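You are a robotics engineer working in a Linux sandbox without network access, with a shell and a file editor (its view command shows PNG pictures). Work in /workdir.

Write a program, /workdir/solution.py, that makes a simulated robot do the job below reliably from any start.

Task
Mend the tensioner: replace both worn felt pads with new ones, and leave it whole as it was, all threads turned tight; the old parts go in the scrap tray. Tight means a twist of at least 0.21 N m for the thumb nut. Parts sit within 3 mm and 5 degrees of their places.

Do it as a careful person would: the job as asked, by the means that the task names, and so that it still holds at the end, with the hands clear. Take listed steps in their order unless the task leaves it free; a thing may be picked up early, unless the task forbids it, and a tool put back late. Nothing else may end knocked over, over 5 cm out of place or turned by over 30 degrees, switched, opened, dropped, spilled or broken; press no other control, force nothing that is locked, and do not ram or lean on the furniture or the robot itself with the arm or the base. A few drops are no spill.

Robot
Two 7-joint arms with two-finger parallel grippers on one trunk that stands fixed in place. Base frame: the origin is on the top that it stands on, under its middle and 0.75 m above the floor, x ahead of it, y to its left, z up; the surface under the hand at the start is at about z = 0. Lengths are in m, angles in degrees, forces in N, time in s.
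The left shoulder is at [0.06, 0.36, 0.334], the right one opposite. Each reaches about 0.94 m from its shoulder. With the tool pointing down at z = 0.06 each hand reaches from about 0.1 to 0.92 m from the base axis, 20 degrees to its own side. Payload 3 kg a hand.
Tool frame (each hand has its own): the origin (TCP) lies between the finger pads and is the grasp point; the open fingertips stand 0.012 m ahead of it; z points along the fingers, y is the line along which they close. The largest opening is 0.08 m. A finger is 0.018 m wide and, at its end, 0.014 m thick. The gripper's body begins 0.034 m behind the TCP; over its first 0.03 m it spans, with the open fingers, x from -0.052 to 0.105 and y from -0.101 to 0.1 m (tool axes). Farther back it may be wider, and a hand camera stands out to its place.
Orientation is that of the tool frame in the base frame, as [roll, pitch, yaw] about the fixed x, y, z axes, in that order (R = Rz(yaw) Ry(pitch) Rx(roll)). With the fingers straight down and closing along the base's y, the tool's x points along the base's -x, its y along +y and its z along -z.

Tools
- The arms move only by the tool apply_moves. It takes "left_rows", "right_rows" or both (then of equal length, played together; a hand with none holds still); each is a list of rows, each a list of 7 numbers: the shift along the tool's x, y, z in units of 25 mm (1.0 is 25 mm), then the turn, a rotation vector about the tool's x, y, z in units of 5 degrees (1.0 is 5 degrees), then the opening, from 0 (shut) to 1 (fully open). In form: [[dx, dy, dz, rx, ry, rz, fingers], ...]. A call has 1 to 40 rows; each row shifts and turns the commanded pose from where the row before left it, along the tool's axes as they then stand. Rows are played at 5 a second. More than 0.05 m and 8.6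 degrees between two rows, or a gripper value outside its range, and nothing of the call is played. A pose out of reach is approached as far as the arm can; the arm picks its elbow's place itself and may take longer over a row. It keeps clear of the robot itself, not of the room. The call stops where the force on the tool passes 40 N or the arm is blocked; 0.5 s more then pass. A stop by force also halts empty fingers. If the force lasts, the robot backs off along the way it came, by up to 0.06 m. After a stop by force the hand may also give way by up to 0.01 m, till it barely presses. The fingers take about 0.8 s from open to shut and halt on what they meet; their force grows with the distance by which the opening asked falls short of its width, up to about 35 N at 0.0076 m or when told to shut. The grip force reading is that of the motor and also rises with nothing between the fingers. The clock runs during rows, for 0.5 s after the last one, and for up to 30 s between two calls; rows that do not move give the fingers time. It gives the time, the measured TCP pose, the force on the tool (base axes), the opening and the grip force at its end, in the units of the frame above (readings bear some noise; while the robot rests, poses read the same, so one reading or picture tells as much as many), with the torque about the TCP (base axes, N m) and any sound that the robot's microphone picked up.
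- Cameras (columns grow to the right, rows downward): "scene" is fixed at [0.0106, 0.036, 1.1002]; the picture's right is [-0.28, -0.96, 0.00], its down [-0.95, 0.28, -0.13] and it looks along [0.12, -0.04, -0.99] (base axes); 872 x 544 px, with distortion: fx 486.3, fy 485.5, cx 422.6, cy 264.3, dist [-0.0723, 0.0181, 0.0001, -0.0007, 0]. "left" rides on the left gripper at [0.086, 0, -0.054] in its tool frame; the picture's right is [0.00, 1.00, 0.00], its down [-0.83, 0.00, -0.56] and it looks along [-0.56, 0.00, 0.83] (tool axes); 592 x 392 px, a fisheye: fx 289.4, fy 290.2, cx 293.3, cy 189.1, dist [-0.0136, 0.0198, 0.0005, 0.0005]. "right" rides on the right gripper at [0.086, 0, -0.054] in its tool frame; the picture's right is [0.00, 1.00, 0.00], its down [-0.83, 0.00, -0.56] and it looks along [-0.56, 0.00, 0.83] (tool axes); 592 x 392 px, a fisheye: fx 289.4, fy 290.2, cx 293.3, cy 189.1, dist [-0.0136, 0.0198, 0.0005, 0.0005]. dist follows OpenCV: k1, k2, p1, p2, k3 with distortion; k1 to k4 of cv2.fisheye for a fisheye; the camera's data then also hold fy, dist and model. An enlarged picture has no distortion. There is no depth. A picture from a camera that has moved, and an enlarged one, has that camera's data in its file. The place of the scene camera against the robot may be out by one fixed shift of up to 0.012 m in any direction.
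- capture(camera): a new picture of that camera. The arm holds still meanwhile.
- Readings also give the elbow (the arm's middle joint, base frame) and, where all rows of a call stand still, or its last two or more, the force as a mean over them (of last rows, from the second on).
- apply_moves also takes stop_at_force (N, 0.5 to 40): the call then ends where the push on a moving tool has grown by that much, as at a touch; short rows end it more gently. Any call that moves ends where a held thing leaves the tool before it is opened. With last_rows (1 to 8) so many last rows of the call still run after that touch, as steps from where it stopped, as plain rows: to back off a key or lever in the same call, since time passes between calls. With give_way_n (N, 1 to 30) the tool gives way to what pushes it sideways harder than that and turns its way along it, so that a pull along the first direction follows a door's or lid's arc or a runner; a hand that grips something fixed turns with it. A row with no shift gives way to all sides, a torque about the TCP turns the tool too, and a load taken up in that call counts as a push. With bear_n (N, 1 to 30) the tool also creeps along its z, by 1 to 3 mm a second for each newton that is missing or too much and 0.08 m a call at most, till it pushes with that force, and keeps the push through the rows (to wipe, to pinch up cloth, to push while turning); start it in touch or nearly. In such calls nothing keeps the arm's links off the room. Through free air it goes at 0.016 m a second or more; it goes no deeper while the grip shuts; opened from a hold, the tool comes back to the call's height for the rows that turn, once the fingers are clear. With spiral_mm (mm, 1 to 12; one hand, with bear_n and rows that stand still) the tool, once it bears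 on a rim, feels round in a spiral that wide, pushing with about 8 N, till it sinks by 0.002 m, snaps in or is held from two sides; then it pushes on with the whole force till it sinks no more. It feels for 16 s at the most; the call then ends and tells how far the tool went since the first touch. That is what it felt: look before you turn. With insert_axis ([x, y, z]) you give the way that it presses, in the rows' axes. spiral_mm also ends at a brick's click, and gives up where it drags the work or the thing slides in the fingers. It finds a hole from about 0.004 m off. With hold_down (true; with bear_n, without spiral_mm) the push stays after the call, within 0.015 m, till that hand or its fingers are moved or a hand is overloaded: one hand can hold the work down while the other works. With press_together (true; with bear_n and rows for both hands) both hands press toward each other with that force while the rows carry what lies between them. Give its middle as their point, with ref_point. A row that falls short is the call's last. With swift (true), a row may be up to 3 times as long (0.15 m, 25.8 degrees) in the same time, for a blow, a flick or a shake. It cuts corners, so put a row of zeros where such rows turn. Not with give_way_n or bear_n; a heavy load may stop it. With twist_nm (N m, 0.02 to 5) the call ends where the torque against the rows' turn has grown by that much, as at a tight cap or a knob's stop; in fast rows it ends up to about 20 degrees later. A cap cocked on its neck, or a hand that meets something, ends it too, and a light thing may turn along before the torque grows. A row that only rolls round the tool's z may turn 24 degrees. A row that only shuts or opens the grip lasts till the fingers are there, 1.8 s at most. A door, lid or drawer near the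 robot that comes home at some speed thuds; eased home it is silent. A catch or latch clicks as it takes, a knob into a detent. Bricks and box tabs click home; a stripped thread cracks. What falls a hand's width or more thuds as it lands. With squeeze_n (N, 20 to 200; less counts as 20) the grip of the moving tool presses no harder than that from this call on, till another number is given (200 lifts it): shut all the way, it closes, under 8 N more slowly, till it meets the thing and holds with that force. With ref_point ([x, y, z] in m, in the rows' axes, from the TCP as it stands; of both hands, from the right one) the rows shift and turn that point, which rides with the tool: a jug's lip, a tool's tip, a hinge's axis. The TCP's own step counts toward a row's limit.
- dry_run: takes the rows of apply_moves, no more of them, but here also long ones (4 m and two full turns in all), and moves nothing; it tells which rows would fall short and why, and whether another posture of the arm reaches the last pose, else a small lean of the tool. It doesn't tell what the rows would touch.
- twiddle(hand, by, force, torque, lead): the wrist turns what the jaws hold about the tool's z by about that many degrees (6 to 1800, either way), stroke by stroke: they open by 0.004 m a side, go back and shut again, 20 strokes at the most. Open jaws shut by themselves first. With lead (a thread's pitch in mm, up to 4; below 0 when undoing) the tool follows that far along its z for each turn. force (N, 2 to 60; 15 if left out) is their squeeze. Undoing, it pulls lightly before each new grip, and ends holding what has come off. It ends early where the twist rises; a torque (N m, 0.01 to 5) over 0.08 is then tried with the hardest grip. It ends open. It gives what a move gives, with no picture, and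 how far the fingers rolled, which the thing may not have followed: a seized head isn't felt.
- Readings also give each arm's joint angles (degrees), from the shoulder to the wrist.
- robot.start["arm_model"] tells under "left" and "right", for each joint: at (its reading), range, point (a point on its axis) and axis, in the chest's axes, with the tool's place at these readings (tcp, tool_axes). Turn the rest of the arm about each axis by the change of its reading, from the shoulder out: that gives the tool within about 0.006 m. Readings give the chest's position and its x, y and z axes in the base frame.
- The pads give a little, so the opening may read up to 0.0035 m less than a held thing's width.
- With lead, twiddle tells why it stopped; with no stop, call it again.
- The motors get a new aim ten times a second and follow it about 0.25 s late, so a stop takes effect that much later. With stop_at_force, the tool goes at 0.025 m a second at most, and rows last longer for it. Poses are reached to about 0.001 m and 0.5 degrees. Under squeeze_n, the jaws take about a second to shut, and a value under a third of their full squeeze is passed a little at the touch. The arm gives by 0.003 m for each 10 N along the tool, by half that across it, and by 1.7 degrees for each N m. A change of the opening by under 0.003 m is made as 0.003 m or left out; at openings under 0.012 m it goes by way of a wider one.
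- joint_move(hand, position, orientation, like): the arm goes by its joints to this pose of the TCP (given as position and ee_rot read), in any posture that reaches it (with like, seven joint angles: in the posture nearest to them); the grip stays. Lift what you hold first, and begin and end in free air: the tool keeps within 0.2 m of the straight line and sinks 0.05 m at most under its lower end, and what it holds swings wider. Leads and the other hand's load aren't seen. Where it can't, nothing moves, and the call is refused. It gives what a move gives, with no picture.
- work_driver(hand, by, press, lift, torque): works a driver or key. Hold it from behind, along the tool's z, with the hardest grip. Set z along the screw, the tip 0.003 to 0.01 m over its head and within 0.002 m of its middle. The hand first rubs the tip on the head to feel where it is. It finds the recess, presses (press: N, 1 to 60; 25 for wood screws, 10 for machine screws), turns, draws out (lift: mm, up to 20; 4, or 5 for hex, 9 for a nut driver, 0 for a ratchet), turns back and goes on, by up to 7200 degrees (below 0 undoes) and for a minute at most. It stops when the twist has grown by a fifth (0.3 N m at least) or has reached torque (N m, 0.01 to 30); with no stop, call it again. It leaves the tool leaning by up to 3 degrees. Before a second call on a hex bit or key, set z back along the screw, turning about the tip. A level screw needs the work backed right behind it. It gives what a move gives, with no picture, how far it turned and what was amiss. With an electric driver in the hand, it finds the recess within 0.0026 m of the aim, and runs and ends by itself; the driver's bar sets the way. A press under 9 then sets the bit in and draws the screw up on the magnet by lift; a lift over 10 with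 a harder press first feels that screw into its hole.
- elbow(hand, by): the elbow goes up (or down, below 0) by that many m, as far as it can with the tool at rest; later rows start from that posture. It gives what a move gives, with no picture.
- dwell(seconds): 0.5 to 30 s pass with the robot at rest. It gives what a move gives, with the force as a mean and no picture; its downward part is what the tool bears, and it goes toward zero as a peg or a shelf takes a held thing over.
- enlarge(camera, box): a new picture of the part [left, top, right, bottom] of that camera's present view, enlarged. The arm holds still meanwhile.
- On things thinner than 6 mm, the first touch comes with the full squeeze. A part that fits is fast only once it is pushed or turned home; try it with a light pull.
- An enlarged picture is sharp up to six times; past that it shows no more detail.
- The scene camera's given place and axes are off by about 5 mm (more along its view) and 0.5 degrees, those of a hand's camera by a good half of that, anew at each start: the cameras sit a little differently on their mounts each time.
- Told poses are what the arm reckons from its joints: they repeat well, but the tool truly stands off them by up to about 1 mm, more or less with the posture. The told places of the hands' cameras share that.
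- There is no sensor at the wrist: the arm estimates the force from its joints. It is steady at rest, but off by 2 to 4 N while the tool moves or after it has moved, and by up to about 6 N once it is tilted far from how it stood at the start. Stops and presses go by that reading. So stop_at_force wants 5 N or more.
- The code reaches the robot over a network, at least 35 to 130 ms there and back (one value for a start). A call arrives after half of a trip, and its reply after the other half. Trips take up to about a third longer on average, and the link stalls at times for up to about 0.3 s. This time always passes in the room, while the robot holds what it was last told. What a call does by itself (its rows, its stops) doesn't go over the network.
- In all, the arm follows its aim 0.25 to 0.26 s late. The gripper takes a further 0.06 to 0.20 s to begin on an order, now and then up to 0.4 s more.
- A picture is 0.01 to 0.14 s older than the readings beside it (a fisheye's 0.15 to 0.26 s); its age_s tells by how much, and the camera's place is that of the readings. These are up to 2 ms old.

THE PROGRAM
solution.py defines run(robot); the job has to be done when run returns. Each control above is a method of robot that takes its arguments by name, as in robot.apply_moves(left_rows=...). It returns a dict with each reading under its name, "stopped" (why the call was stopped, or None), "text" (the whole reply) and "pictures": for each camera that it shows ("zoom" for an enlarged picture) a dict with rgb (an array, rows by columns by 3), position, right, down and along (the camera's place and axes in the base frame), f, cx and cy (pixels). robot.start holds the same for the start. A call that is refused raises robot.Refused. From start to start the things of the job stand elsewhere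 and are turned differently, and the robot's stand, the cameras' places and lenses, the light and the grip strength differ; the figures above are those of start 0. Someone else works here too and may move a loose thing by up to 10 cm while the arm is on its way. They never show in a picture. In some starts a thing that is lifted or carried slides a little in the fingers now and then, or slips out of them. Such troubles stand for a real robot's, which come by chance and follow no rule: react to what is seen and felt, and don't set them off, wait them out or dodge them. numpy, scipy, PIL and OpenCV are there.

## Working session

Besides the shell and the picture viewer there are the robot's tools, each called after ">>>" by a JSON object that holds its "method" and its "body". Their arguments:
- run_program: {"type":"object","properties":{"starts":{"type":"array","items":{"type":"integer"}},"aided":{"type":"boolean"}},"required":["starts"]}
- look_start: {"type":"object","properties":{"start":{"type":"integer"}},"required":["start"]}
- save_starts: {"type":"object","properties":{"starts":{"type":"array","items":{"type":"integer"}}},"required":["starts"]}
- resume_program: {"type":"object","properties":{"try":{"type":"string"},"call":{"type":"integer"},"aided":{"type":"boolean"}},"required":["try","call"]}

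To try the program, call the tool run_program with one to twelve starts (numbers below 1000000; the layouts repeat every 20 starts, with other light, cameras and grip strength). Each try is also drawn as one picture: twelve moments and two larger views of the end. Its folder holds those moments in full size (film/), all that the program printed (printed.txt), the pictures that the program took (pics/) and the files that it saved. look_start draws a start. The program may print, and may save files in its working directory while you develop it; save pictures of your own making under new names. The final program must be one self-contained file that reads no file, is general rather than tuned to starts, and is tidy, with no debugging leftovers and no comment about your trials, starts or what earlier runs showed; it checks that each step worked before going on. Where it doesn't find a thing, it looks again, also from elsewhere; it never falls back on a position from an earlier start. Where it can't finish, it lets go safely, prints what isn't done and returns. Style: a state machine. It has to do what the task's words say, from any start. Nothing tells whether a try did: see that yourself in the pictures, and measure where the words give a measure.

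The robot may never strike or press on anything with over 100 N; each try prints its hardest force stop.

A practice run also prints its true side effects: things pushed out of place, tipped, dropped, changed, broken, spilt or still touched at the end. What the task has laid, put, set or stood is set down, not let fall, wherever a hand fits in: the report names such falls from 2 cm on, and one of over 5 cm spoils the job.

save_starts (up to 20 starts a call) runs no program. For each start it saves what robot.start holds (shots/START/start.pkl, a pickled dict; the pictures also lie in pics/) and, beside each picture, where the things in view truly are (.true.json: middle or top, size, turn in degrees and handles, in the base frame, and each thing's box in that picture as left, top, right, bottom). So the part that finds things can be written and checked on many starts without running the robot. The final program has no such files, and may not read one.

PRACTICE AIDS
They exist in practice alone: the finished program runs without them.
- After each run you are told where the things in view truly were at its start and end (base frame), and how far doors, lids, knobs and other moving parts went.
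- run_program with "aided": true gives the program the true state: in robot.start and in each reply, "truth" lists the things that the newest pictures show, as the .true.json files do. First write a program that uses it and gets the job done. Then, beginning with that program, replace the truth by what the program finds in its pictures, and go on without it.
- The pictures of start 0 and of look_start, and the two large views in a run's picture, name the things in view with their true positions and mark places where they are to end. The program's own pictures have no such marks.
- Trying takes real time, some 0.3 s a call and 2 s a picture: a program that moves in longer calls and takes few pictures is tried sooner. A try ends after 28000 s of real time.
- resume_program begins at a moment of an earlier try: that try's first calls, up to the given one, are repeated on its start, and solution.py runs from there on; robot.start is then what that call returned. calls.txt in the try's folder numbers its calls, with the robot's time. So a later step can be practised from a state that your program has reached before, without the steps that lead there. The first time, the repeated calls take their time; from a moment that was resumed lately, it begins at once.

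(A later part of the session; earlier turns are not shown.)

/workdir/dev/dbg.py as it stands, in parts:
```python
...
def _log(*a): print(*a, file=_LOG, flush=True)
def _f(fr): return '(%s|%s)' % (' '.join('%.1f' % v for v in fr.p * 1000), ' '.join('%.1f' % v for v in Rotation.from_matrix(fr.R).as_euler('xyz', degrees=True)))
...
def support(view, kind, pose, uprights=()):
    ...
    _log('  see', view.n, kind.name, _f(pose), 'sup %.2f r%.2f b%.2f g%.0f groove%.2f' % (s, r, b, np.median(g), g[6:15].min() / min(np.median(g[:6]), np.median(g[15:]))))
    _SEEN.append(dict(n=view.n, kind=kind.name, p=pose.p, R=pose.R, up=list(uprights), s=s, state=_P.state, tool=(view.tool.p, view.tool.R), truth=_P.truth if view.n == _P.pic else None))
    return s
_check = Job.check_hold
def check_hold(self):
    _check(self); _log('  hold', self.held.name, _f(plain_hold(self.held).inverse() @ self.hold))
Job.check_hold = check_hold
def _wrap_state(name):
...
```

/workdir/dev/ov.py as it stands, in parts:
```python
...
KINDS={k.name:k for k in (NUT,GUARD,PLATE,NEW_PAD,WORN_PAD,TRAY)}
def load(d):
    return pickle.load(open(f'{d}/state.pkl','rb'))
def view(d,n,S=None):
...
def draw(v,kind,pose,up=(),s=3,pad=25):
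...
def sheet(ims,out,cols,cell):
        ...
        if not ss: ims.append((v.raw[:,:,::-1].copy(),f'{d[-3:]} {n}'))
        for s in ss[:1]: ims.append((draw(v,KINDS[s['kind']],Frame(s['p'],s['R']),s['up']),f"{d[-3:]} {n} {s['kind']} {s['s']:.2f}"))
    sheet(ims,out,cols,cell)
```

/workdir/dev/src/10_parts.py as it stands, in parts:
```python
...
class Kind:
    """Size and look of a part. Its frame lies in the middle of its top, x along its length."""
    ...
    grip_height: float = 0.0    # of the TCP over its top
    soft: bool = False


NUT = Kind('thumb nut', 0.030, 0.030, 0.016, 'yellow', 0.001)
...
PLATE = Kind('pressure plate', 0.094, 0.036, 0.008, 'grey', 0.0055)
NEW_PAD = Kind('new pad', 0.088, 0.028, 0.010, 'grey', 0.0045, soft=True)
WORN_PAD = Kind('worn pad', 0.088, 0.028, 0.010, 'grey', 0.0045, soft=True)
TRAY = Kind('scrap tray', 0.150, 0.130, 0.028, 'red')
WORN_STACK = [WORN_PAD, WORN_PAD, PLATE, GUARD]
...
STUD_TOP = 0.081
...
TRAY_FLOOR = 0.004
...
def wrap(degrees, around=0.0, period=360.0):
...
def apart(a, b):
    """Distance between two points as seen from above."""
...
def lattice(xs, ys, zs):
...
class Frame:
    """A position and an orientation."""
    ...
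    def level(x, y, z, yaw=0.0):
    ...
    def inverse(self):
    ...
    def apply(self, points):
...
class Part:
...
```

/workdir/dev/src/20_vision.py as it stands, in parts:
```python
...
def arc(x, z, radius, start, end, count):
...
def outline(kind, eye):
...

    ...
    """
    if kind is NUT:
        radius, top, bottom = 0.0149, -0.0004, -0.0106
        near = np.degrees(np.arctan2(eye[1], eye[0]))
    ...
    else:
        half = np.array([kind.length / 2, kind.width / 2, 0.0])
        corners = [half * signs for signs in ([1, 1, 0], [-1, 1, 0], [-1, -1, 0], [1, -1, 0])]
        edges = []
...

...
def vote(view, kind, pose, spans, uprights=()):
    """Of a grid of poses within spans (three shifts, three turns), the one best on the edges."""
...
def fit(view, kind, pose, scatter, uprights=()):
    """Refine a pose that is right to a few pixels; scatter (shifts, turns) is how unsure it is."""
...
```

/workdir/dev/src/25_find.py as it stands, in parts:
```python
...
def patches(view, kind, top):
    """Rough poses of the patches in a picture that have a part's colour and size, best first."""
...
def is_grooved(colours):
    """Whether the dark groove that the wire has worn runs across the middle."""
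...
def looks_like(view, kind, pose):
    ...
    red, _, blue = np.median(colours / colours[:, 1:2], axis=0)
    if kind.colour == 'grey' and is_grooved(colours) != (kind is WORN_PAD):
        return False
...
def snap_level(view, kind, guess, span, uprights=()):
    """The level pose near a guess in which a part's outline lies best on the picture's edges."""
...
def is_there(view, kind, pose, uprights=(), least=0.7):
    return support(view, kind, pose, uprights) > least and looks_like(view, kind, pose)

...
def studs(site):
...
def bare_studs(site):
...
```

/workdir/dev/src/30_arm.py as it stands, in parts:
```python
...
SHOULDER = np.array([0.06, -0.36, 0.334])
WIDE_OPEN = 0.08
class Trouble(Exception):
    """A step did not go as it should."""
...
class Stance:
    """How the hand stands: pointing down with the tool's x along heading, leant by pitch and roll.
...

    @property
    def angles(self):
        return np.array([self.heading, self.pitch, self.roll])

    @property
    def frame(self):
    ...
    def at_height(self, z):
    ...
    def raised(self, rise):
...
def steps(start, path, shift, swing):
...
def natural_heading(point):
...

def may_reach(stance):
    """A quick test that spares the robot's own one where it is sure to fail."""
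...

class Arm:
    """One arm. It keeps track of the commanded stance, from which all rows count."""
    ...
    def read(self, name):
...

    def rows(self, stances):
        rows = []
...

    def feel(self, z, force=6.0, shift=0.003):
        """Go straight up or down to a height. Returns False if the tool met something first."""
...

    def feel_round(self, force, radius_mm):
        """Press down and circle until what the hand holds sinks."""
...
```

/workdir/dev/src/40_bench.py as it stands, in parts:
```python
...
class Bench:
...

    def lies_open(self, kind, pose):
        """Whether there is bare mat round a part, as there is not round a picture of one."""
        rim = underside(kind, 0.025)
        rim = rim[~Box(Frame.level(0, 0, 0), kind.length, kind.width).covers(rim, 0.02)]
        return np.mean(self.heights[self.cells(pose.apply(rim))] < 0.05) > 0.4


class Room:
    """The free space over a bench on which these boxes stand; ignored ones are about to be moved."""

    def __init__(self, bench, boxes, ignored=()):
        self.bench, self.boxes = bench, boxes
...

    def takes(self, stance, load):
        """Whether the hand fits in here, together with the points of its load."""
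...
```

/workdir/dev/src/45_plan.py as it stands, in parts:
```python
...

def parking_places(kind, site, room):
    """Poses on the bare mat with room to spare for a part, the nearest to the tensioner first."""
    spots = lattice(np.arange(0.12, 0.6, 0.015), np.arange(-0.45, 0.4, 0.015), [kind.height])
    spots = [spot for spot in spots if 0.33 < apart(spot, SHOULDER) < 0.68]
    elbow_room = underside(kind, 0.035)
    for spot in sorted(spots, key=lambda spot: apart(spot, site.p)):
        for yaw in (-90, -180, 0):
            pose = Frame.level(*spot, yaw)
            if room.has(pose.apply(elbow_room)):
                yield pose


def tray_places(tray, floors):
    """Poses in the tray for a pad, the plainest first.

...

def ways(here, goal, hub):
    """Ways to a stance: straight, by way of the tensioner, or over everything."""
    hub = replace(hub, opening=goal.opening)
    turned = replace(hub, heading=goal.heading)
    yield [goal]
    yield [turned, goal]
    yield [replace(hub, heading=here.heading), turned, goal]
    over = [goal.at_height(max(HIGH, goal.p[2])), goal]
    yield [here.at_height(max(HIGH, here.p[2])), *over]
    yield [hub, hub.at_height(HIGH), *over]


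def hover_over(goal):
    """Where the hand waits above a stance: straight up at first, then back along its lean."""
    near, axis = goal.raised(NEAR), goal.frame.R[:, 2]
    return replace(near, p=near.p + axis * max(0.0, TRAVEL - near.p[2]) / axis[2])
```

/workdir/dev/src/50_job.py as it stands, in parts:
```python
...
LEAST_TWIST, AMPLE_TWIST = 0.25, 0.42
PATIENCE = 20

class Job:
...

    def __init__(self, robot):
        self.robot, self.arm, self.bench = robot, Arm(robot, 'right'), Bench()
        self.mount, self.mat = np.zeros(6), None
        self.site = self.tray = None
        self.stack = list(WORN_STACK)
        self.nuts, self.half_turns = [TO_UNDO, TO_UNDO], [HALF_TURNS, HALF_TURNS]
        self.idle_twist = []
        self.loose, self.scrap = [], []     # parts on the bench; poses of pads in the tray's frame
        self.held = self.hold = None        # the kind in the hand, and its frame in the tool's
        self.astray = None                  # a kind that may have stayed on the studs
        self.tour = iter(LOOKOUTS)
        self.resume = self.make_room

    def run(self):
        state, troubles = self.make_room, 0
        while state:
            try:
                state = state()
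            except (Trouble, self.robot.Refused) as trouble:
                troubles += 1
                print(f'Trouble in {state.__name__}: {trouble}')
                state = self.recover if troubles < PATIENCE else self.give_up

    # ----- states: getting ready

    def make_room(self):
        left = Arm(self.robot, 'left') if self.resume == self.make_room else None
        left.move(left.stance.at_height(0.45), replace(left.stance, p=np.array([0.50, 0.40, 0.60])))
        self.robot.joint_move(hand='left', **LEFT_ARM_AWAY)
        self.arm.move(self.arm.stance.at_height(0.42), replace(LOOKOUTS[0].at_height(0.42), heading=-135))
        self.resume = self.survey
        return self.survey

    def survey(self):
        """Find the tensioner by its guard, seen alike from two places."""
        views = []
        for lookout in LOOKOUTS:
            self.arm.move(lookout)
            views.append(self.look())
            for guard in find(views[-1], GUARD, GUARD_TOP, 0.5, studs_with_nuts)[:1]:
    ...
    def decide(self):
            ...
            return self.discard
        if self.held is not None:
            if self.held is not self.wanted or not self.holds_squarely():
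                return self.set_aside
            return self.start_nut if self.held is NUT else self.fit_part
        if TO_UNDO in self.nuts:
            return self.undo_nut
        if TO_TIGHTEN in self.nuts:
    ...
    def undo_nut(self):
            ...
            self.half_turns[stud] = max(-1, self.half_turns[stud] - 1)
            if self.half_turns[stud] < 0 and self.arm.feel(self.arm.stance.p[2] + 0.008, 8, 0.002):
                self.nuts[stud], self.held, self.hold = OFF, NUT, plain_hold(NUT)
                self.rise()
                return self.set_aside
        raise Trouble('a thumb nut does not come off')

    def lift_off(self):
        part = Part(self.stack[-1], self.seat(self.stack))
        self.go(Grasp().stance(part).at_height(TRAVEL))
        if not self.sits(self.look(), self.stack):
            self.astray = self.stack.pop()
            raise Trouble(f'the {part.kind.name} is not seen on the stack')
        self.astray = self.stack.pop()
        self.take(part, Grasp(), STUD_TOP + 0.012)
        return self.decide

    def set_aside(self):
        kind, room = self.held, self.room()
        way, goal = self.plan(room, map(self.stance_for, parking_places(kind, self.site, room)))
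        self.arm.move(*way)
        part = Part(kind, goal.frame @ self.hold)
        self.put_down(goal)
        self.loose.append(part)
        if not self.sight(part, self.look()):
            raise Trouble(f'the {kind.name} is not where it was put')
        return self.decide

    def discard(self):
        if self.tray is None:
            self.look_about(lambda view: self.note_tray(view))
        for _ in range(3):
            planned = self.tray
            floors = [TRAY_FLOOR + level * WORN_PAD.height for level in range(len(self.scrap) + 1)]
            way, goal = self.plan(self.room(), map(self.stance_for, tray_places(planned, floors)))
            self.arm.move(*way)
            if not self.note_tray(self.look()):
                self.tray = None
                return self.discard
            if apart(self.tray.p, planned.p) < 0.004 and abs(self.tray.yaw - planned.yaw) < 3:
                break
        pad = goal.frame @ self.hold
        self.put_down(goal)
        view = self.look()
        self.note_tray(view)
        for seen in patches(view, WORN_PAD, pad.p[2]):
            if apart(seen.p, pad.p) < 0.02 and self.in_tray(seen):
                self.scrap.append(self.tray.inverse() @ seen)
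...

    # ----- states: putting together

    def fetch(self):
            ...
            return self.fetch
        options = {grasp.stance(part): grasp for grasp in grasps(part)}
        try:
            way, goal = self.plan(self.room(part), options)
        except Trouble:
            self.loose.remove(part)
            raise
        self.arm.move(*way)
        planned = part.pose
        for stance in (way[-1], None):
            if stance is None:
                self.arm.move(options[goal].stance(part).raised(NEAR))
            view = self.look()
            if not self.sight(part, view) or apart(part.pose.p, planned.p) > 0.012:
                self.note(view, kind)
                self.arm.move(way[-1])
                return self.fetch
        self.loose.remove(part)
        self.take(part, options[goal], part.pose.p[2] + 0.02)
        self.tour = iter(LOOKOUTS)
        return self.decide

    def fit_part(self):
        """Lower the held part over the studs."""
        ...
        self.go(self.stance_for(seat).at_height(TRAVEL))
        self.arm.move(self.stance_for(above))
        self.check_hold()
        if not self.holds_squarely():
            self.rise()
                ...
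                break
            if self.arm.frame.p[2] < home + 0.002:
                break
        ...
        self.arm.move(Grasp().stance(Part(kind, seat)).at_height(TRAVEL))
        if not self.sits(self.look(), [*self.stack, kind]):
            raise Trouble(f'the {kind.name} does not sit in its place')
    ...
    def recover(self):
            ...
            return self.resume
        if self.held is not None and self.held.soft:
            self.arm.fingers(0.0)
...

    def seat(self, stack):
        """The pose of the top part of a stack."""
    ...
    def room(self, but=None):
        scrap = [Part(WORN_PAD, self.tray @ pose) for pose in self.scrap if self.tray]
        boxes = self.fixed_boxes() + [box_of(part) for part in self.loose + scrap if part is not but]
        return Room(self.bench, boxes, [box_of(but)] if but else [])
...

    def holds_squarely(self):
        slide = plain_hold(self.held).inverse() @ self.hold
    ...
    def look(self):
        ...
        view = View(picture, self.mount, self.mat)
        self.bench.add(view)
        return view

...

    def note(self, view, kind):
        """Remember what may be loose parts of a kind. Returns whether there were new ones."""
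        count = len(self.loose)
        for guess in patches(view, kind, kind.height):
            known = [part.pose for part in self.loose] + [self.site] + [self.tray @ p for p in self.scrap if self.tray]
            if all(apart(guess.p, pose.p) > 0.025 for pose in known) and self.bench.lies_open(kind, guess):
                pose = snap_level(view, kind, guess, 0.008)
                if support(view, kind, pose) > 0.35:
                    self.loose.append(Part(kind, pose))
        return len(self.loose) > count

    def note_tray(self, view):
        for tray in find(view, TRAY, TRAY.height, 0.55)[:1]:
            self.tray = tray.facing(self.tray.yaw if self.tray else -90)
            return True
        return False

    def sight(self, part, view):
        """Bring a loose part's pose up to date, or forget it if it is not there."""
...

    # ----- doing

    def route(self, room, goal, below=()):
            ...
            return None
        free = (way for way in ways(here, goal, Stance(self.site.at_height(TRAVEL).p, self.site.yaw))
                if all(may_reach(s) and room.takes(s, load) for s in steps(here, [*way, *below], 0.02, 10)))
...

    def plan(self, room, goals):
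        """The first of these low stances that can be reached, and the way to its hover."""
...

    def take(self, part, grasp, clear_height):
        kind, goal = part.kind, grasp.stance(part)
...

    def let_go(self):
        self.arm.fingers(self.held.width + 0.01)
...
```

View /tmp/m.png

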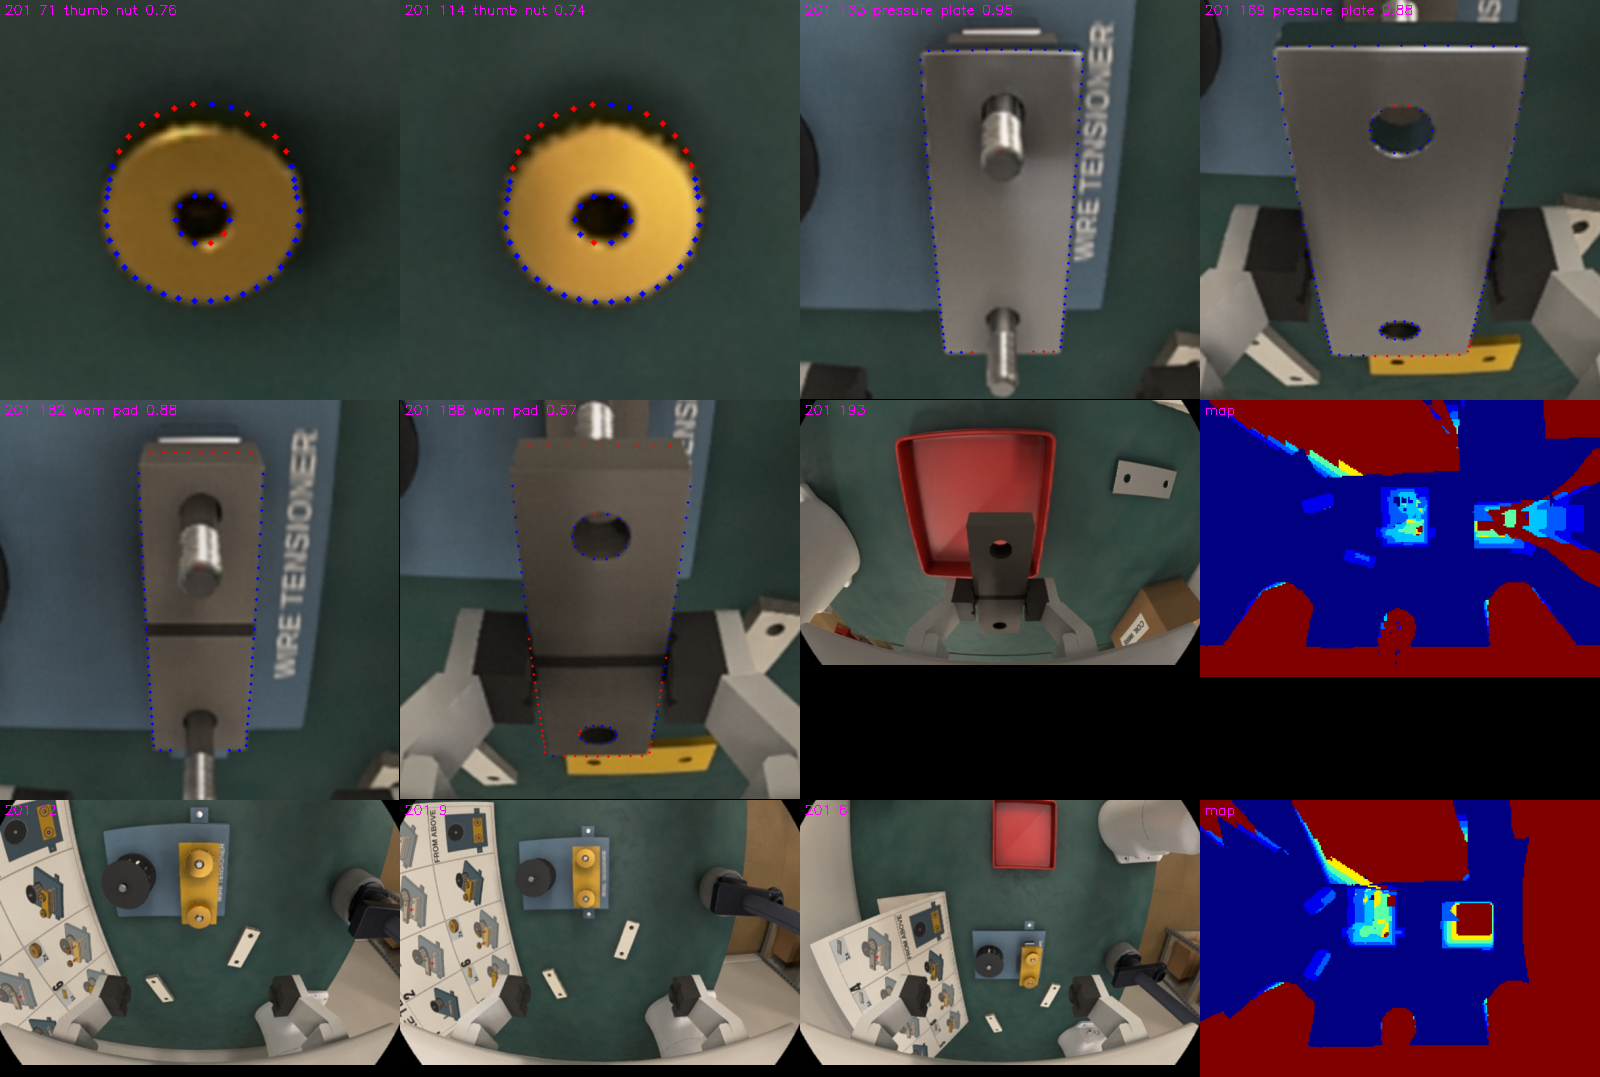

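```bash
cd /workdir/dev; cat > t1.py <<'E'
from ov import *
d='/workdir/runs/015_start201'; S=load(d); ims=[]
for n in (188,169,150):
    s=[s for s in S['seen'] if s['n']==n][0]; k=KINDS[s['kind']]; v=view(d,n,S)
    pose=Frame(*s['tool'])@plain_hold(k)
    ims.append((draw(v,k,pose),f'{support(v,k,pose):.2f}'))
sheet(ims,'/tmp/m.png',3,600)
E
rm /tmp/m.png; python t1.py
```

```text
(no output)
```

View /tmp/m.png

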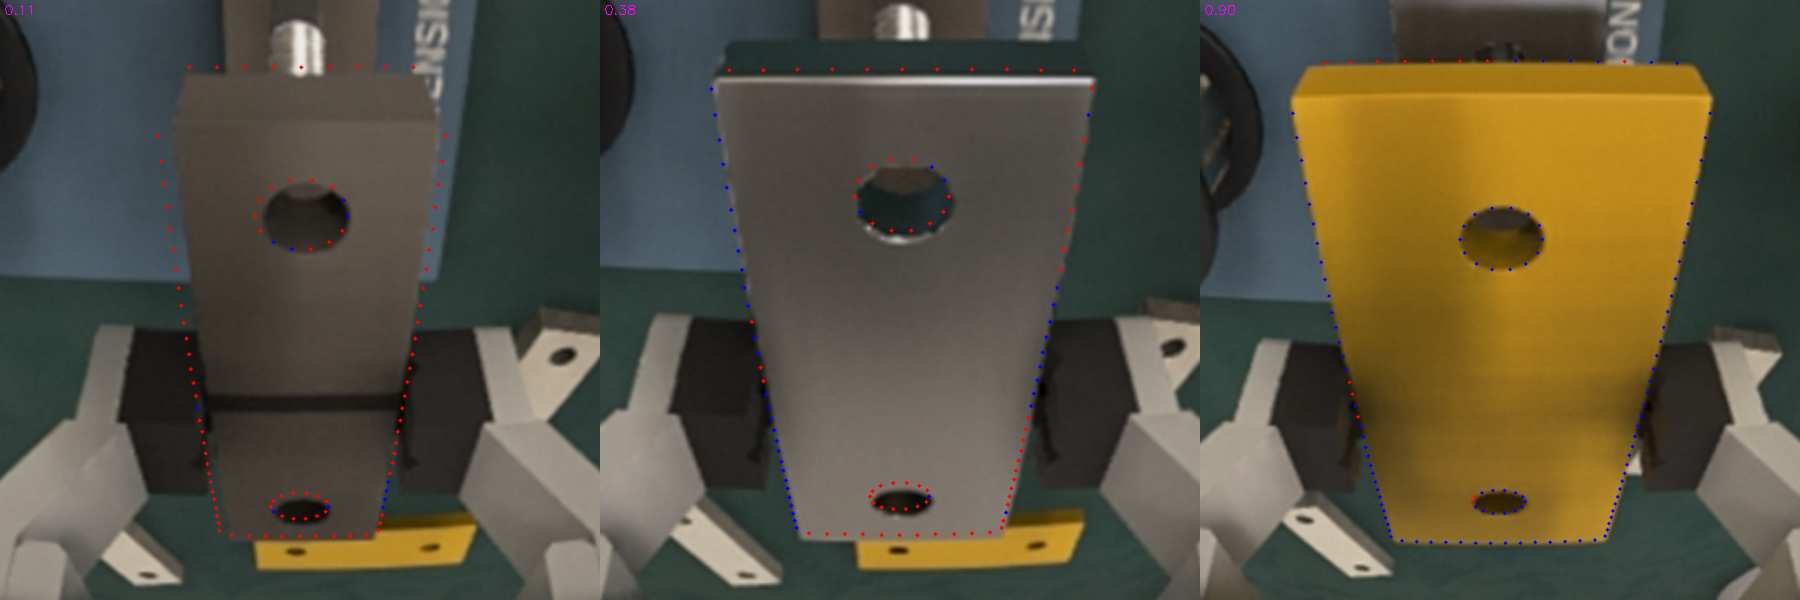

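```bash
cd /workdir/dev/src; python - <<'E'
import re
def sub(f,a,b,n=1):
    s=open(f).read(); assert a in s,(f,a); open(f,'w').write(s.replace(a,b) if n==0 else s.replace(a,b,n))
def between(f,a,b,new):
    s=open(f).read(); i=s.index(a); j=s.index(b,i); open(f,'w').write(s[:i]+new+s[j:])
sub('10_parts.py',"    soft: bool = False\n","    soft: bool = False\n    grooved: bool = False\n")
sub('10_parts.py',"WORN_PAD = Kind('worn pad', 0.088, 0.028, 0.010, 'grey', 0.0045, soft=True)","WORN_PAD = Kind('worn pad', 0.088, 0.028, 0.010, 'grey', 0.0045, soft=True, grooved=True)")
between('20_vision.py',"        radius, top, bottom = 0.0149","    else:\n        half = np.array","        edges = [arc(0, -0.0004, 0.0148, 0, 360, 36), arc(0, 0, 0.0042, 360, 0, 12)]\n")
sub('25_find.py',"is_grooved(colours) != (kind is WORN_PAD)","is_grooved(colours) != kind.grooved")
sub('25_find.py',"    return support(view, kind, pose, uprights) > least and looks_like(view, kind, pose)","    return support(view, kind, pose, uprights) > least and (kind is TRAY or looks_like(view, kind, pose))")
between('30_arm.py',"    def feel(self","    def feel_round",'''    def feel(self, z, force=6.0, shift=0.003, slack=0.006):
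        """Go straight up or down to a height. Returns False if the tool met something first.

        The force reading jumps now and then, so a touch more than slack short of that height
        counts only if it comes again.
        """
        start, touched = self.stance, np.inf
        while stop := self.play([start.at_height(z)], shift, stop_at_force=force):
            if 'as was asked' not in stop:
                raise Trouble(stop)
            self.stance = start.at_height(self.height)
            if abs(self.height - z) < slack or abs(self.height - touched) < 0.002:
                return False
            touched = self.height
        return True

''')
sub('30_arm.py',"    def rows(self, stances):","""    @property
    def height(self):
        return self.read('position')[2]

    def rows(self, stances):""")
between('30_arm.py',"def may_reach","class Arm",'''def may_reach(stance, winding=125):
    """A quick test that spares the robot's own one where it is sure to fail."""
    wrist = stance.frame.apply([0, 0, -0.207])
    return 0.265 < apart(wrist, SHOULDER) < 0.82 and abs(stance.heading - natural_heading(wrist)) < winding


''')
between('40_bench.py',"\n    def lies_open","\n\nclass Room","")
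sub('40_bench.py',"    def takes(self",'''    def lies_open(self, kind, pose):
        """Whether there is room round a part, as there is not round a picture of one."""
        rim = underside(kind, 0.018)
        rim = rim[~Box(Frame.level(0, 0, 0), kind.length, kind.width).covers(rim, 0.012)]
        return np.mean(self.heights[self.bench.cells(pose.apply(rim))] < 0.07) > 0.7

    def openness(self):
        """For each cell, the distance to the nearest tall thing."""
        return cv2.distanceTransform(np.uint8(self.heights < 0.1), cv2.DIST_L2, 5) * self.bench.CELL

    def takes(self''')
between('45_plan.py',"def parking_places","def tray_places",'''def parking_places(kind, site, room):
    """Poses on the bare mat with room to spare for a part: near the tensioner, but in the open."""
    spots = lattice(np.arange(0.12, 0.6, 0.015), np.arange(-0.45, 0.4, 0.015), [kind.height])
    spots = spots[[0.34 < apart(spot, SHOULDER) < 0.68 for spot in spots]]
    cost = np.linalg.norm(spots - site.p, axis=1) - 2.5 * np.minimum(0.16, room.openness()[room.bench.cells(spots)])
    elbow_room = underside(kind, 0.03)
    for spot in spots[np.argsort(cost)]:
        for yaw in (-90, -180, 0):
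            pose = Frame.level(*spot, yaw)
            if room.has(pose.apply(elbow_room)):
                yield pose


''')
between('45_plan.py',"def ways","def hover_over",'''def ways(here, goal, hub):
    """Ways to a stance, each with whether it needs to be checked against the room.

    They go straight, by way of the tensioner, or up and over everything.
    """
    hub = replace(hub, opening=goal.opening)
    turned = replace(hub, heading=goal.heading)
    yield [goal], True
    yield [turned, goal], True
    yield [replace(hub, heading=here.heading), turned, goal], True
    up, over = here.at_height(max(HIGH, here.p[2])), goal.at_height(max(HIGH, goal.p[2]))
    yield [up, over, goal], False
    yield [up, hub.at_height(HIGH), over, goal], False


''')
J='50_job.py'
between(J,"    def __init__(self, robot):","    def survey",'''    def __init__(self, robot):
        self.robot, self.arm, self.left_arm = robot, Arm(robot, 'right'), Arm(robot, 'left')
        self.bench, self.mount, self.mat = Bench(), np.zeros(6), None
        self.site = self.tray = None        # the frames of the guard in its place, and of the tray
        self.stack = list(WORN_STACK)
        self.nuts, self.half_turns = [TO_UNDO, TO_UNDO], [HALF_TURNS, HALF_TURNS]
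        self.idle_twist = []
        self.loose, self.scrap = [], []     # parts on the bench; poses of pads in the tray's frame
        self.refuted, self.taken = [], []   # parts that were not there; places found occupied
        self.held = self.hold = None        # the kind in the hand, and its frame in the tool's
        self.astray = None                  # a kind that may have stayed on the studs
        self.views, self.tour = [], iter(LOOKOUTS)
        self.resume = self.make_room

    def run(self):
        state, troubles = self.make_room, 0
        for _ in range(MOST_STEPS):
            try:
                state = state()
            except (Trouble, self.robot.Refused) as trouble:
                print(f'Trouble in {state.__name__}: {trouble}')
                state, troubles = self.recover, troubles + 1
            if state is None:
                return
            if troubles > PATIENCE:
                break
        self.give_up()

    # ----- states: getting ready

    def make_room(self):
        left = self.left_arm
        left.move(left.stance.at_height(0.45), replace(left.stance, p=np.array([0.50, 0.40, 0.60])))
        self.resume = self.survey
        self.robot.joint_move(hand='left', **LEFT_ARM_AWAY)
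        self.arm.move(self.arm.stance.at_height(0.42), replace(LOOKOUTS[0].at_height(0.42), heading=-135))
        return self.survey

''')
sub(J,"PATIENCE = 20","PATIENCE, MOST_STEPS = 20, 300")
sub(J,"self.arm.feel(self.arm.stance.p[2] + 0.008, 8, 0.002)","self.arm.feel(self.arm.height + 0.008, 8, 0.002, slack=0.01)")
between(J,"    def lift_off","    # ----- states: putting",'''    def lift_off(self):
        part = Part(self.stack[-1], self.seat(self.stack))
        self.go(Grasp().stance(part).at_height(TRAVEL))
        self.astray = self.stack.pop()
        if not self.sits(self.look(), part):
            raise Trouble(f'the {part.kind.name} is not seen on the stack')
        self.take(part, Grasp())
        return self.decide

    def set_aside(self):
        kind, room = self.held, self.room()
        leeway = 0.006 if self.measure_hold() else 0.02
        way, goal = self.plan(room, map(self.stance_for, parking_places(kind, self.site, room)))
        self.arm.move(*way)
        part = Part(kind, goal.frame @ self.hold)
        self.put_down(goal, leeway)
        self.loose.insert(0, part)
        if not self.sight(part):
            raise Trouble(f'the {kind.name} is not where it was put')
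        return self.decide

    def discard(self):
        if self.tray is None:
            self.look_about(self.note_tray)
        tray = self.tray
        floors = [TRAY_FLOOR + level * WORN_PAD.height for level in range(len(self.scrap) + 1)]
        way, goal = self.plan(self.room(), map(self.stance_for, tray_places(tray, floors)))
        self.arm.move(*way)
        if not self.note_tray(self.look()):
            self.look_about(self.note_tray)
            return self.discard
        if apart(self.tray.p, tray.p) > 0.004 or abs(wrap(self.tray.yaw - tray.yaw)) > 3:
            return self.discard
        pad = goal.frame @ self.hold
        self.put_down(goal, 0.012)
        view = self.look()
        self.note_tray(view)
        for seen in patches(view, WORN_PAD, pad.p[2]):
            if apart(seen.p, pad.p) < 0.025 and self.in_tray(seen):
                self.scrap.append(self.tray.inverse() @ seen)
                return self.decide
        raise Trouble('the worn pad is not seen in the tray')

''')
between(J,"        options = {grasp.stance","    def fit_part",'''        options = {grasp.stance(part): grasp for grasp in grasps(part)}
        try:
            way, goal = self.plan(self.room(part), options)
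        except Trouble:
            self.forget(part)
            raise
        self.arm.move(*way)
        grasp, planned = options[goal], part.pose
        if not self.sight(part) or apart(part.pose.p, planned.p) > 0.012:
            return self.fetch
        self.arm.move(grasp.stance(part).raised(NEAR))
        if not self.sight(part) or apart(part.pose.p, planned.p) > 0.016:
            self.arm.move(way[-1])
            return self.fetch
        self.take(part, grasp)
        self.loose.remove(part)
        return self.decide

''')
sub(J,'''        self.arm.move(self.stance_for(above))
        self.check_hold()
        if not self.holds_squarely():''','''        self.arm.move(self.stance_for(above))
        if not (self.measure_hold() and self.holds_squarely()):''')
sub(J,'''        self.check_hold()
        if not self.holds_squarely():''','''        if not (self.measure_hold() and self.holds_squarely()):''')
sub(J,"self.sits(self.look(), [*self.stack, kind])","self.sits(self.look(), Part(kind, seat))")
sub(J,"self.arm.frame.p[2]","self.arm.height",0)
between(J,"        if self.held is not None and self.held.soft:","        self.rise()\n        if self.held is not None:",'''        if self.held is not None:
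            self.arm.fingers(shut_on(self.held))
        if not self.grips(self.held):
            self.held = None
            self.arm.fingers(min(WIDE_OPEN, max(0.04, self.arm.read('opening') + 0.01)))
''')
sub(J,"self.take(part, Grasp(), STUD_TOP + 0.012)","self.take(part, Grasp())")
sub(J,"        boxes = self.fixed_boxes() + [box_of","        boxes = self.fixed_boxes() + self.taken + [box_of")
sub(J,"    def holds_squarely",'''    def grips(self, kind):
        """Whether the fingers are shut on something as wide as a part of this kind."""
        return (kind is not None and abs(self.arm.read('opening') - kind.width) < 0.008
                and self.arm.read('finger_force') > 1.0)

    def holds_squarely''')
sub(J,"        self.bench.add(view)\n","        if self.held is not PLATE:      # which mirrors the mat\n            self.bench.add(view)\n")
sub(J,'''        self.tour = iter(LOOKOUTS)
        raise Trouble('what is sought''','''        self.tour, self.refuted = iter(LOOKOUTS), []
        raise Trouble('what is sought''')
between(J,"    def note(self","    def note_tray",'''    def note(self, view, kind):
        """Remember what may be loose parts of a kind. Returns whether there were new ones."""
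        count, room = len(self.loose), self.room()
        for guess in patches(view, kind, kind.height):
            known = [part.pose for part in self.loose + self.scrapped + self.refuted] + [self.site]
            if all(apart(guess.p, pose.p) > 0.02 for pose in known) and room.lies_open(kind, guess):
                pose = snap_level(view, kind, guess, 0.008)
                if support(view, kind, pose) > 0.4:
                    self.loose.append(Part(kind, pose))
        return len(self.loose) > count

    def forget(self, part):
        self.loose.remove(part)
        self.refuted.append(part)

''')
between(J,"    def sight(self","    # ----- doing",'''    def sight(self, part):
        """Bring a loose part's pose up to date. If it has gone, see whether it lies elsewhere."""
        view, kind = self.look(), part.kind
        floor = max([box.pose.p[2] for box in self.fixed_boxes() if box.covers(part.pose.p)], default=0.0)
        pose = snap_level(view, kind, part.pose.at_height(floor + kind.height), 0.012)
        if not is_there(view, kind, pose):
            self.forget(part)
            self.note(view, kind)
            return False
        part.pose = pose
        return True

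    def sits(self, view, part):
        """Whether a part is seen in its place on the studs."""
        uprights = bare_studs(self.site)
        pose = fit(view, part.kind, part.pose, (0.001, 0.001, 0.001, 0, 0, 1), uprights)
        return is_there(view, part.kind, pose, uprights, 0.55)

    def measure_hold(self):
        """See how the part sits in the fingers. Returns whether that could be told."""
        view, kind, tool = self.look(), self.held, self.arm.frame
        if not self.grips(kind):
            raise Trouble(f'the {kind.name} has left the fingers')
        if kind.soft:
            kind = replace(kind, width=self.arm.read('opening'))
        pose = vote(view, kind, tool @ self.hold, (0.008, 0, 0.004, 0, 8, 0))
        pose = fit(view, kind, pose, (0.002, 0.0004, 0.002, 0.3, 2, 0 if kind is NUT else 0.3))
        if not is_there(view, kind, pose, least=0.6):
            return False
        self.hold = tool.inverse() @ pose
        return True

''')
between(J,"        free = (way for way","    def plan(self",'''        hub = Stance(self.site.at_height(TRAVEL).p, self.site.yaw)
        for check in (True, False):
            free = (way for way, low in ways(here, goal, hub) if low == check and all(
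                may_reach(s, 160) and (not low or room.takes(s, load)) for s in steps(here, way, 0.02, 10)))
            for way in islice(free, 2):
                if self.arm.reaches([*way, *below]):
                    return way
        return None

''')
between(J,"    def take(self","    def let_go",'''    def take(self, part, grasp):
        """Shut the fingers on a part and lift it, slowly as long as it may be on the studs."""
        kind, goal = part.kind, grasp.stance(part)
        self.arm.settle(goal.raised(NEAR))
        if not self.arm.feel(goal.p[2], 8) and self.arm.height > goal.p[2] + 0.003:
            raise Trouble(f'the fingers met something over the {kind.name}')
        self.arm.fingers(shut_on(kind))
        if not self.grips(kind):
            raise Trouble(f'the fingers did not shut on the {kind.name}')
        self.held, self.hold = kind, grasp.hold(part)
        self.tour, self.refuted = iter(LOOKOUTS), []
        on_studs = apart(goal.p, self.site.p) < 0.02
        if not self.arm.feel(STUD_TOP + 0.025 if on_studs else goal.p[2] + 0.02, 15, 0.004):
            raise Trouble(f'the {kind.name} is caught')
        self.arm.move(replace(hover_over(goal), opening=shut_on(kind)), shift=0.02)
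        if not self.grips(kind):
            raise Trouble(f'the {kind.name} has left the fingers')

    def put_down(self, goal, leeway):
        kind = self.held
        self.arm.move(goal.raised(NEAR), shift=0.02)
        self.arm.feel(goal.p[2] - (0.0005 if kind.soft else 0.004))
        if self.arm.height > goal.p[2] + leeway:
            self.taken.append(box_of(Part(kind, self.arm.frame @ self.hold)))
            raise Trouble(f'something lies where the {kind.name} was to go')
        self.let_go()
        self.astray = None
        goal = replace(goal, opening=self.arm.stance.opening)
        self.arm.move(goal.raised(NEAR), hover_over(goal), shift=0.02)

''')
sub(J,'''        scrap = [Part(WORN_PAD, self.tray @ pose) for pose in self.scrap if self.tray]
''','')
sub(J,"for part in self.loose + scrap if part is not but]","for part in self.loose + self.scrapped if part is not but]")
sub(J,"    def seat(self, stack):",'''    @property
    def scrapped(self):
        return [Part(WORN_PAD, self.tray @ pose) for pose in self.scrap]

    def seat(self, stack):''')
sub('../dbg.py','''_check = Job.check_hold
def check_hold(self):
    _check(self); _log('  hold', self.held.name, _f(plain_hold(self.held).inverse() @ self.hold))
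Job.check_hold = check_hold''','''_check = Job.measure_hold
def measure_hold(self):
    r = _check(self); _log('  hold', r, self.held.name, _f(plain_hold(self.held).inverse() @ self.hold)); return r
Job.measure_hold = measure_hold
def print(*a, _p=print, **k):
    if k.get('file') or not str(a[0]).startswith('Trouble'): _p(*a, **k)''')
sub('../dbg.py',"kind=kind.name, p=pose.p","kind=kind.name, w=kind.width, p=pose.p")
sub('../ov.py',"draw(v,KINDS[s['kind']],Frame","draw(v,kind_of(s),Frame")
sub('../ov.py',"def load(d):","def kind_of(s):\n    k=KINDS[s['kind']]; return replace(k,width=s.get('w',k.width)) if k.soft else k\ndef load(d):")
E
cd ..; ./build.sh
cat > sm.sh <<'E'
#!/bin/bash
# sm.sh run  : one line a start + troubles
for d in /workdir/runs/$1_*; do echo "== $(basename $d) $(tail -1 $d/log.txt | cut -c1-80) | $(tail -1 $d/printed.txt | cut -c1-100)"; grep TROUBLE $d/log.txt | sed 's/stopped in row [0-9]* (right hand): //; s/; the commanded.*//; s/TROUBLE //' | cut -c1-90 | head -${2:-6}; done
E
cat > st.sh <<'E'
#!/bin/bash
# st.sh run_start from to : log between two calls
awk -v a=$2 -v b=$3 '{ if ($1 ~ /^[0-9]+$/) n=$1; else if ($1=="truth"||$1=="dry") n=$2; if (n>=a && n<=b) print }' /workdir/runs/$1/log.txt | sed "s/'right_rows'/r/; s/'stop_at_force'/sf/; s/the force on the tool changed by as much as was asked.*/TOUCH/; s/, /,/g" | grep -v "${4:-^zzz}" | cut -c1-${5:-200}
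E
chmod +x sm.sh st.sh
```

```text
1443 /workdir/solution.py
```

>>> {"method": "run_program", "body": {"starts": [201,202,203,206], "aided": true}}

```text
start 201: the program ran to its end; ended at 1226 s after 893 calls; force stops 0; side effects: none; picture: runs/016_start201/film.png
truly, at the start (base frame, m): felt pad middle [0.374, 0.242, 0.005], turned 108.0 degrees; pressure plate middle [0.287, -0.02, 0.052], turned -90.0 degrees; wire guard middle [0.287, -0.02, 0.06], turned -90.0 degrees; thumb nut middle [0.287, 0.012, 0.072], turned -90.0 degrees; thumb nut middle [0.287, -0.052, 0.072], turned -90.0 degrees; worn felt pad middle [0.287, -0.02, 0.033], turned -90.0 degrees; worn felt pad middle [0.287, -0.02, 0.043], turned -90.0 degrees; scrap tray top [0.307, -0.31, 0.004], turned -90.0 degrees; leaflet middle [0.566, 0.032, 0.133], turned -87.0 degrees; stock carton middle [0.647, -0.54, 0.05], turned -87.0 degrees; scrap tray middle [0.307, -0.31, 0.014], turned -90.0 degrees
truly, at the end (base frame, m): felt pad middle [0.287, -0.02, 0.043], turned 90.0 degrees; wire guard middle [0.288, -0.02, 0.06], turned -90.0 degrees; thumb nut middle [0.287, -0.052, 0.072], turned -121.0 degrees; thumb nut middle [0.287, 0.012, 0.072], turned -112.0 degrees; worn felt pad middle [0.303, -0.332, 0.009], turned 180.0 degrees; worn felt pad middle [0.319, -0.285, 0.009], turned 179.0 degrees; scrap tray top [0.307, -0.31, 0.004], turned -90.0 degrees; leaflet middle [0.566, 0.032, 0.133], turned -87.0 degrees; scrap tray middle [0.307, -0.31, 0.014], turned -90.0 degrees
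Not finished. On the studs: new pad, new pad, pressure plate, wire guard; thumb nuts: tight and tight; worn pads in the tray: 2 of 2.

start 202: the program ran to its end; ended at 530 s after 339 calls; force stops 0; side effects: none; picture: runs/016_start202/film.png
truly, at the start (base frame, m): felt pad middle [0.188, 0.248, 0.005], turned -31.0 degrees; felt pad middle [0.382, 0.24, 0.005], turned 130.0 degrees; pressure plate middle [0.287, 0.08, 0.052], turned -90.0 degrees; wire guard middle [0.287, 0.08, 0.06], turned -90.0 degrees; thumb nut middle [0.287, 0.112, 0.072], turned -90.0 degrees; thumb nut middle [0.287, 0.048, 0.072], turned -90.0 degrees; worn felt pad middle [0.287, 0.08, 0.033], turned -90.0 degrees; worn felt pad middle [0.287, 0.08, 0.043], turned -90.0 degrees; scrap tray top [0.307, -0.21, 0.004], turned -90.0 degrees; leaflet middle [0.54, 0.002, 0.133], turned -88.0 degrees; scrap tray middle [0.307, -0.21, 0.014], turned -90.0 degrees
truly, at the end (base frame, m): felt pad middle [0.287, 0.079, 0.033], turned -90.0 degrees; felt pad middle [0.358, 0.27, 0.005], turned 130.0 degrees; pressure plate middle [0.285, 0.27, 0.004], turned -90.0 degrees; wire guard middle [0.316, -0.075, 0.004], turned 0.0 degrees; thumb nut middle [0.209, -0.046, 0.008], turned 169.0 degrees; thumb nut middle [0.188, 0.105, 0.008], turned 76.0 degrees; worn felt pad middle [0.284, -0.211, 0.009], turned -90.0 degrees; worn felt pad middle [0.332, -0.21, 0.009], turned -90.0 degrees; scrap tray top [0.307, -0.21, 0.004], turned -90.0 degrees; leaflet middle [0.54, 0.002, 0.133], turned -88.0 degrees
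Not finished. On the studs: new pad; thumb nuts: off and off; worn pads in the tray: 2 of 2.

start 203: the program ran to its end; ended at 1910 s after 1726 calls; force stops 0; side effects: none; picture: runs/016_start203/film.png
truly, at the start (base frame, m): felt pad middle [0.119, 0.167, 0.005], turned -85.0 degrees; felt pad middle [0.403, 0.153, 0.005], turned -73.0 degrees; pressure plate middle [0.287, -0.02, 0.052], turned -90.0 degrees; wire guard middle [0.287, -0.02, 0.06], turned -90.0 degrees; thumb nut middle [0.287, 0.012, 0.072], turned -90.0 degrees; thumb nut middle [0.287, -0.052, 0.072], turned -90.0 degrees; worn felt pad middle [0.287, -0.02, 0.033], turned -90.0 degrees; worn felt pad middle [0.287, -0.02, 0.043], turned -90.0 degrees; scrap tray top [0.307, -0.31, 0.004], turned -90.0 degrees; leaflet middle [0.589, -0.108, 0.133], turned -80.0 degrees; scrap tray middle [0.307, -0.31, 0.014], turned -90.0 degrees; stock carton middle [0.647, -0.54, 0.05], turned -87.0 degrees
truly, at the end (base frame, m): felt pad middle [0.119, 0.167, 0.005], turned -85.0 degrees; felt pad middle [0.165, 0.031, 0.005], turned -180.0 degrees; pressure plate middle [0.377, -0.18, 0.004], turned 180.0 degrees; wire guard middle [0.284, 0.165, 0.004], turned -90.0 degrees; thumb nut middle [0.192, -0.045, 0.008], turned 77.0 degrees; thumb nut middle [0.211, 0.102, 0.008], turned 165.0 degrees; worn felt pad middle [0.306, -0.333, 0.009], turned 180.0 degrees; worn felt pad middle [0.32, -0.286, 0.009], turned 179.0 degrees; scrap tray top [0.307, -0.31, 0.004], turned -90.0 degrees
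Not finished. On the studs: nothing; thumb nuts: off and off; worn pads in the tray: 2 of 2.

start 206: the program ran to its end; ended at 515 s after 356 calls; force stops 0; side effects: none; picture: runs/016_start206/film.png
truly, at the start (base frame, m): felt pad middle [0.383, 0.369, 0.005], turned -66.0 degrees; felt pad middle [0.163, 0.22, 0.005], turned 10.0 degrees; wire guard middle [0.287, 0.18, 0.06], turned -90.0 degrees; thumb nut middle [0.287, 0.212, 0.072], turned -90.0 degrees; thumb nut middle [0.287, 0.148, 0.072], turned -90.0 degrees; worn felt pad middle [0.287, 0.18, 0.033], turned -90.0 degrees; scrap tray top [0.307, -0.11, 0.004], turned -90.0 degrees; leaflet middle [0.56, 0.287, 0.133], turned -91.0 degrees
truly, at the end (base frame, m): felt pad middle [0.383, 0.369, 0.005], turned -66.0 degrees; felt pad middle [0.163, 0.22, 0.005], turned 10.0 degrees; pressure plate middle [0.317, 0.014, 0.004], turned -180.0 degrees; wire guard middle [0.436, -0.09, 0.004], turned -90.0 degrees; thumb nut middle [0.211, 0.057, 0.008], turned 165.0 degrees; thumb nut middle [0.193, 0.135, 0.008], turned 76.0 degrees; worn felt pad middle [0.283, -0.112, 0.009], turned -90.0 degrees; worn felt pad middle [0.331, -0.114, 0.009], turned -90.0 degrees; scrap tray top [0.307, -0.11, 0.004], turned -90.0 degrees; scrap tray middle [0.307, -0.11, 0.014], turned -90.0 degrees; stock carton middle [0.647, -0.34, 0.05], turned -87.0 degrees
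Not finished. On the studs: nothing; thumb nuts: off and off; worn pads in the tray: 2 of 2.
```

```bash
cd /workdir; dev/sm.sh 016 8; grep -E "STATE|hold" runs/016_start203/log.txt | cut -c1-90 | sed -n '28,50p'
```

```text
== 016_start201 END t1226 calls 893 dry 78 | Not finished. On the studs: new pad, new pad, pressure plate, wire guard; thumb nuts: tight and tigh
lift_off 183 the held thing left the tool
fetch 253 the new pad has left the fingers
fetch 325 the fingers did not shut on the new pad
fetch 338 the fingers did not shut on the new pad
fetch 353 the held thing left the tool
fetch 426 the held thing left the tool
inspect 644 the guard is not seen in its place
inspect 662 the guard is not seen in its place
== 016_start202 END t530 calls 339 dry 17 | Not finished. On the studs: new pad; thumb nuts: off and off; worn pads in the tray: 2 of 2.
fit_part 214 the new pad does not sit in its place
set_aside 237 there is no room for the hand
set_aside 242 there is no room for the hand
set_aside 247 there is no room for the hand
set_aside 252 there is no room for the hand
set_aside 257 there is no room for the hand
set_aside 262 there is no room for the hand
set_aside 267 there is no room for the hand
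== 016_start203 END t1910 calls 1726 dry 154 | Not finished. On the studs: nothing; thumb nuts: off and off; worn pads in the tray: 2 of 2.
== 016_start206 END t515 calls 356 dry 49 | Not finished. On the studs: nothing; thumb nuts: off and off; worn pads in the tray: 2 of 2.
fetch 188 there is no room for the hand
fetch 193 there is no room for the hand
fetch 200 there is no room for the hand
fetch 215 there is no free way
fetch 226 what is sought is nowhere in sight
fetch 237 there is no room for the hand
fetch 240 there is no room for the hand
fetch 255 there is no free way
STATE decide call 183 t339 held worn pad [] ['off', 'off'] [-1, -1] loose [('pressure plat
STATE discard call 183 t339 held worn pad [] ['off', 'off'] [-1, -1] loose [('pressure pla
STATE decide call 193 t351 held None [] ['off', 'off'] [-1, -1] loose [('pressure plate', 
STATE fetch call 193 t351 held None [] ['off', 'off'] [-1, -1] loose [('pressure plate', [
STATE decide call 206 t369 held new pad [] ['off', 'off'] [-1, -1] loose [('pressure plate
STATE set_aside call 206 t369 held new pad [] ['off', 'off'] [-1, -1] loose [('pressure pl
  hold True new pad (14.9 -0.2 -3.2|-0.1 9.8 -0.4)
STATE decide call 216 t383 held None [] ['off', 'off'] [-1, -1] loose [('new pad', [166.0,
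STATE fetch call 216 t383 held None [] ['off', 'off'] [-1, -1] loose [('new pad', [166.0, 
STATE decide call 229 t395 held new pad [] ['off', 'off'] [-1, -1] loose [('pressure plate
STATE set_aside call 229 t395 held new pad [] ['off', 'off'] [-1, -1] loose [('pressure pl
  hold True new pad (12.5 0.4 -0.5|0.0 -0.0 0.0)
STATE decide call 239 t405 held None [] ['off', 'off'] [-1, -1] loose [('new pad', [165.0,
STATE fetch call 239 t405 held None [] ['off', 'off'] [-1, -1] loose [('new pad', [165.0, 
STATE decide call 252 t418 held new pad [] ['off', 'off'] [-1, -1] loose [('pressure plate
STATE set_aside call 252 t418 held new pad [] ['off', 'off'] [-1, -1] loose [('pressure pl
  hold True new pad (12.2 0.5 0.5|0.0 -0.0 -0.0)
STATE decide call 262 t428 held None [] ['off', 'off'] [-1, -1] loose [('new pad', [165.0,
STATE fetch call 262 t428 held None [] ['off', 'off'] [-1, -1] loose [('new pad', [165.0, 
STATE decide call 274 t440 held new pad [] ['off', 'off'] [-1, -1] loose [('pressure plate
STATE set_aside call 274 t440 held new pad [] ['off', 'off'] [-1, -1] loose [('pressure pl
  hold True new pad (11.9 0.4 0.7|0.0 -0.1 -0.0)
STATE decide call 284 t450 held None [] ['off', 'off'] [-1, -1] loose [('new pad', [165.0,
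```

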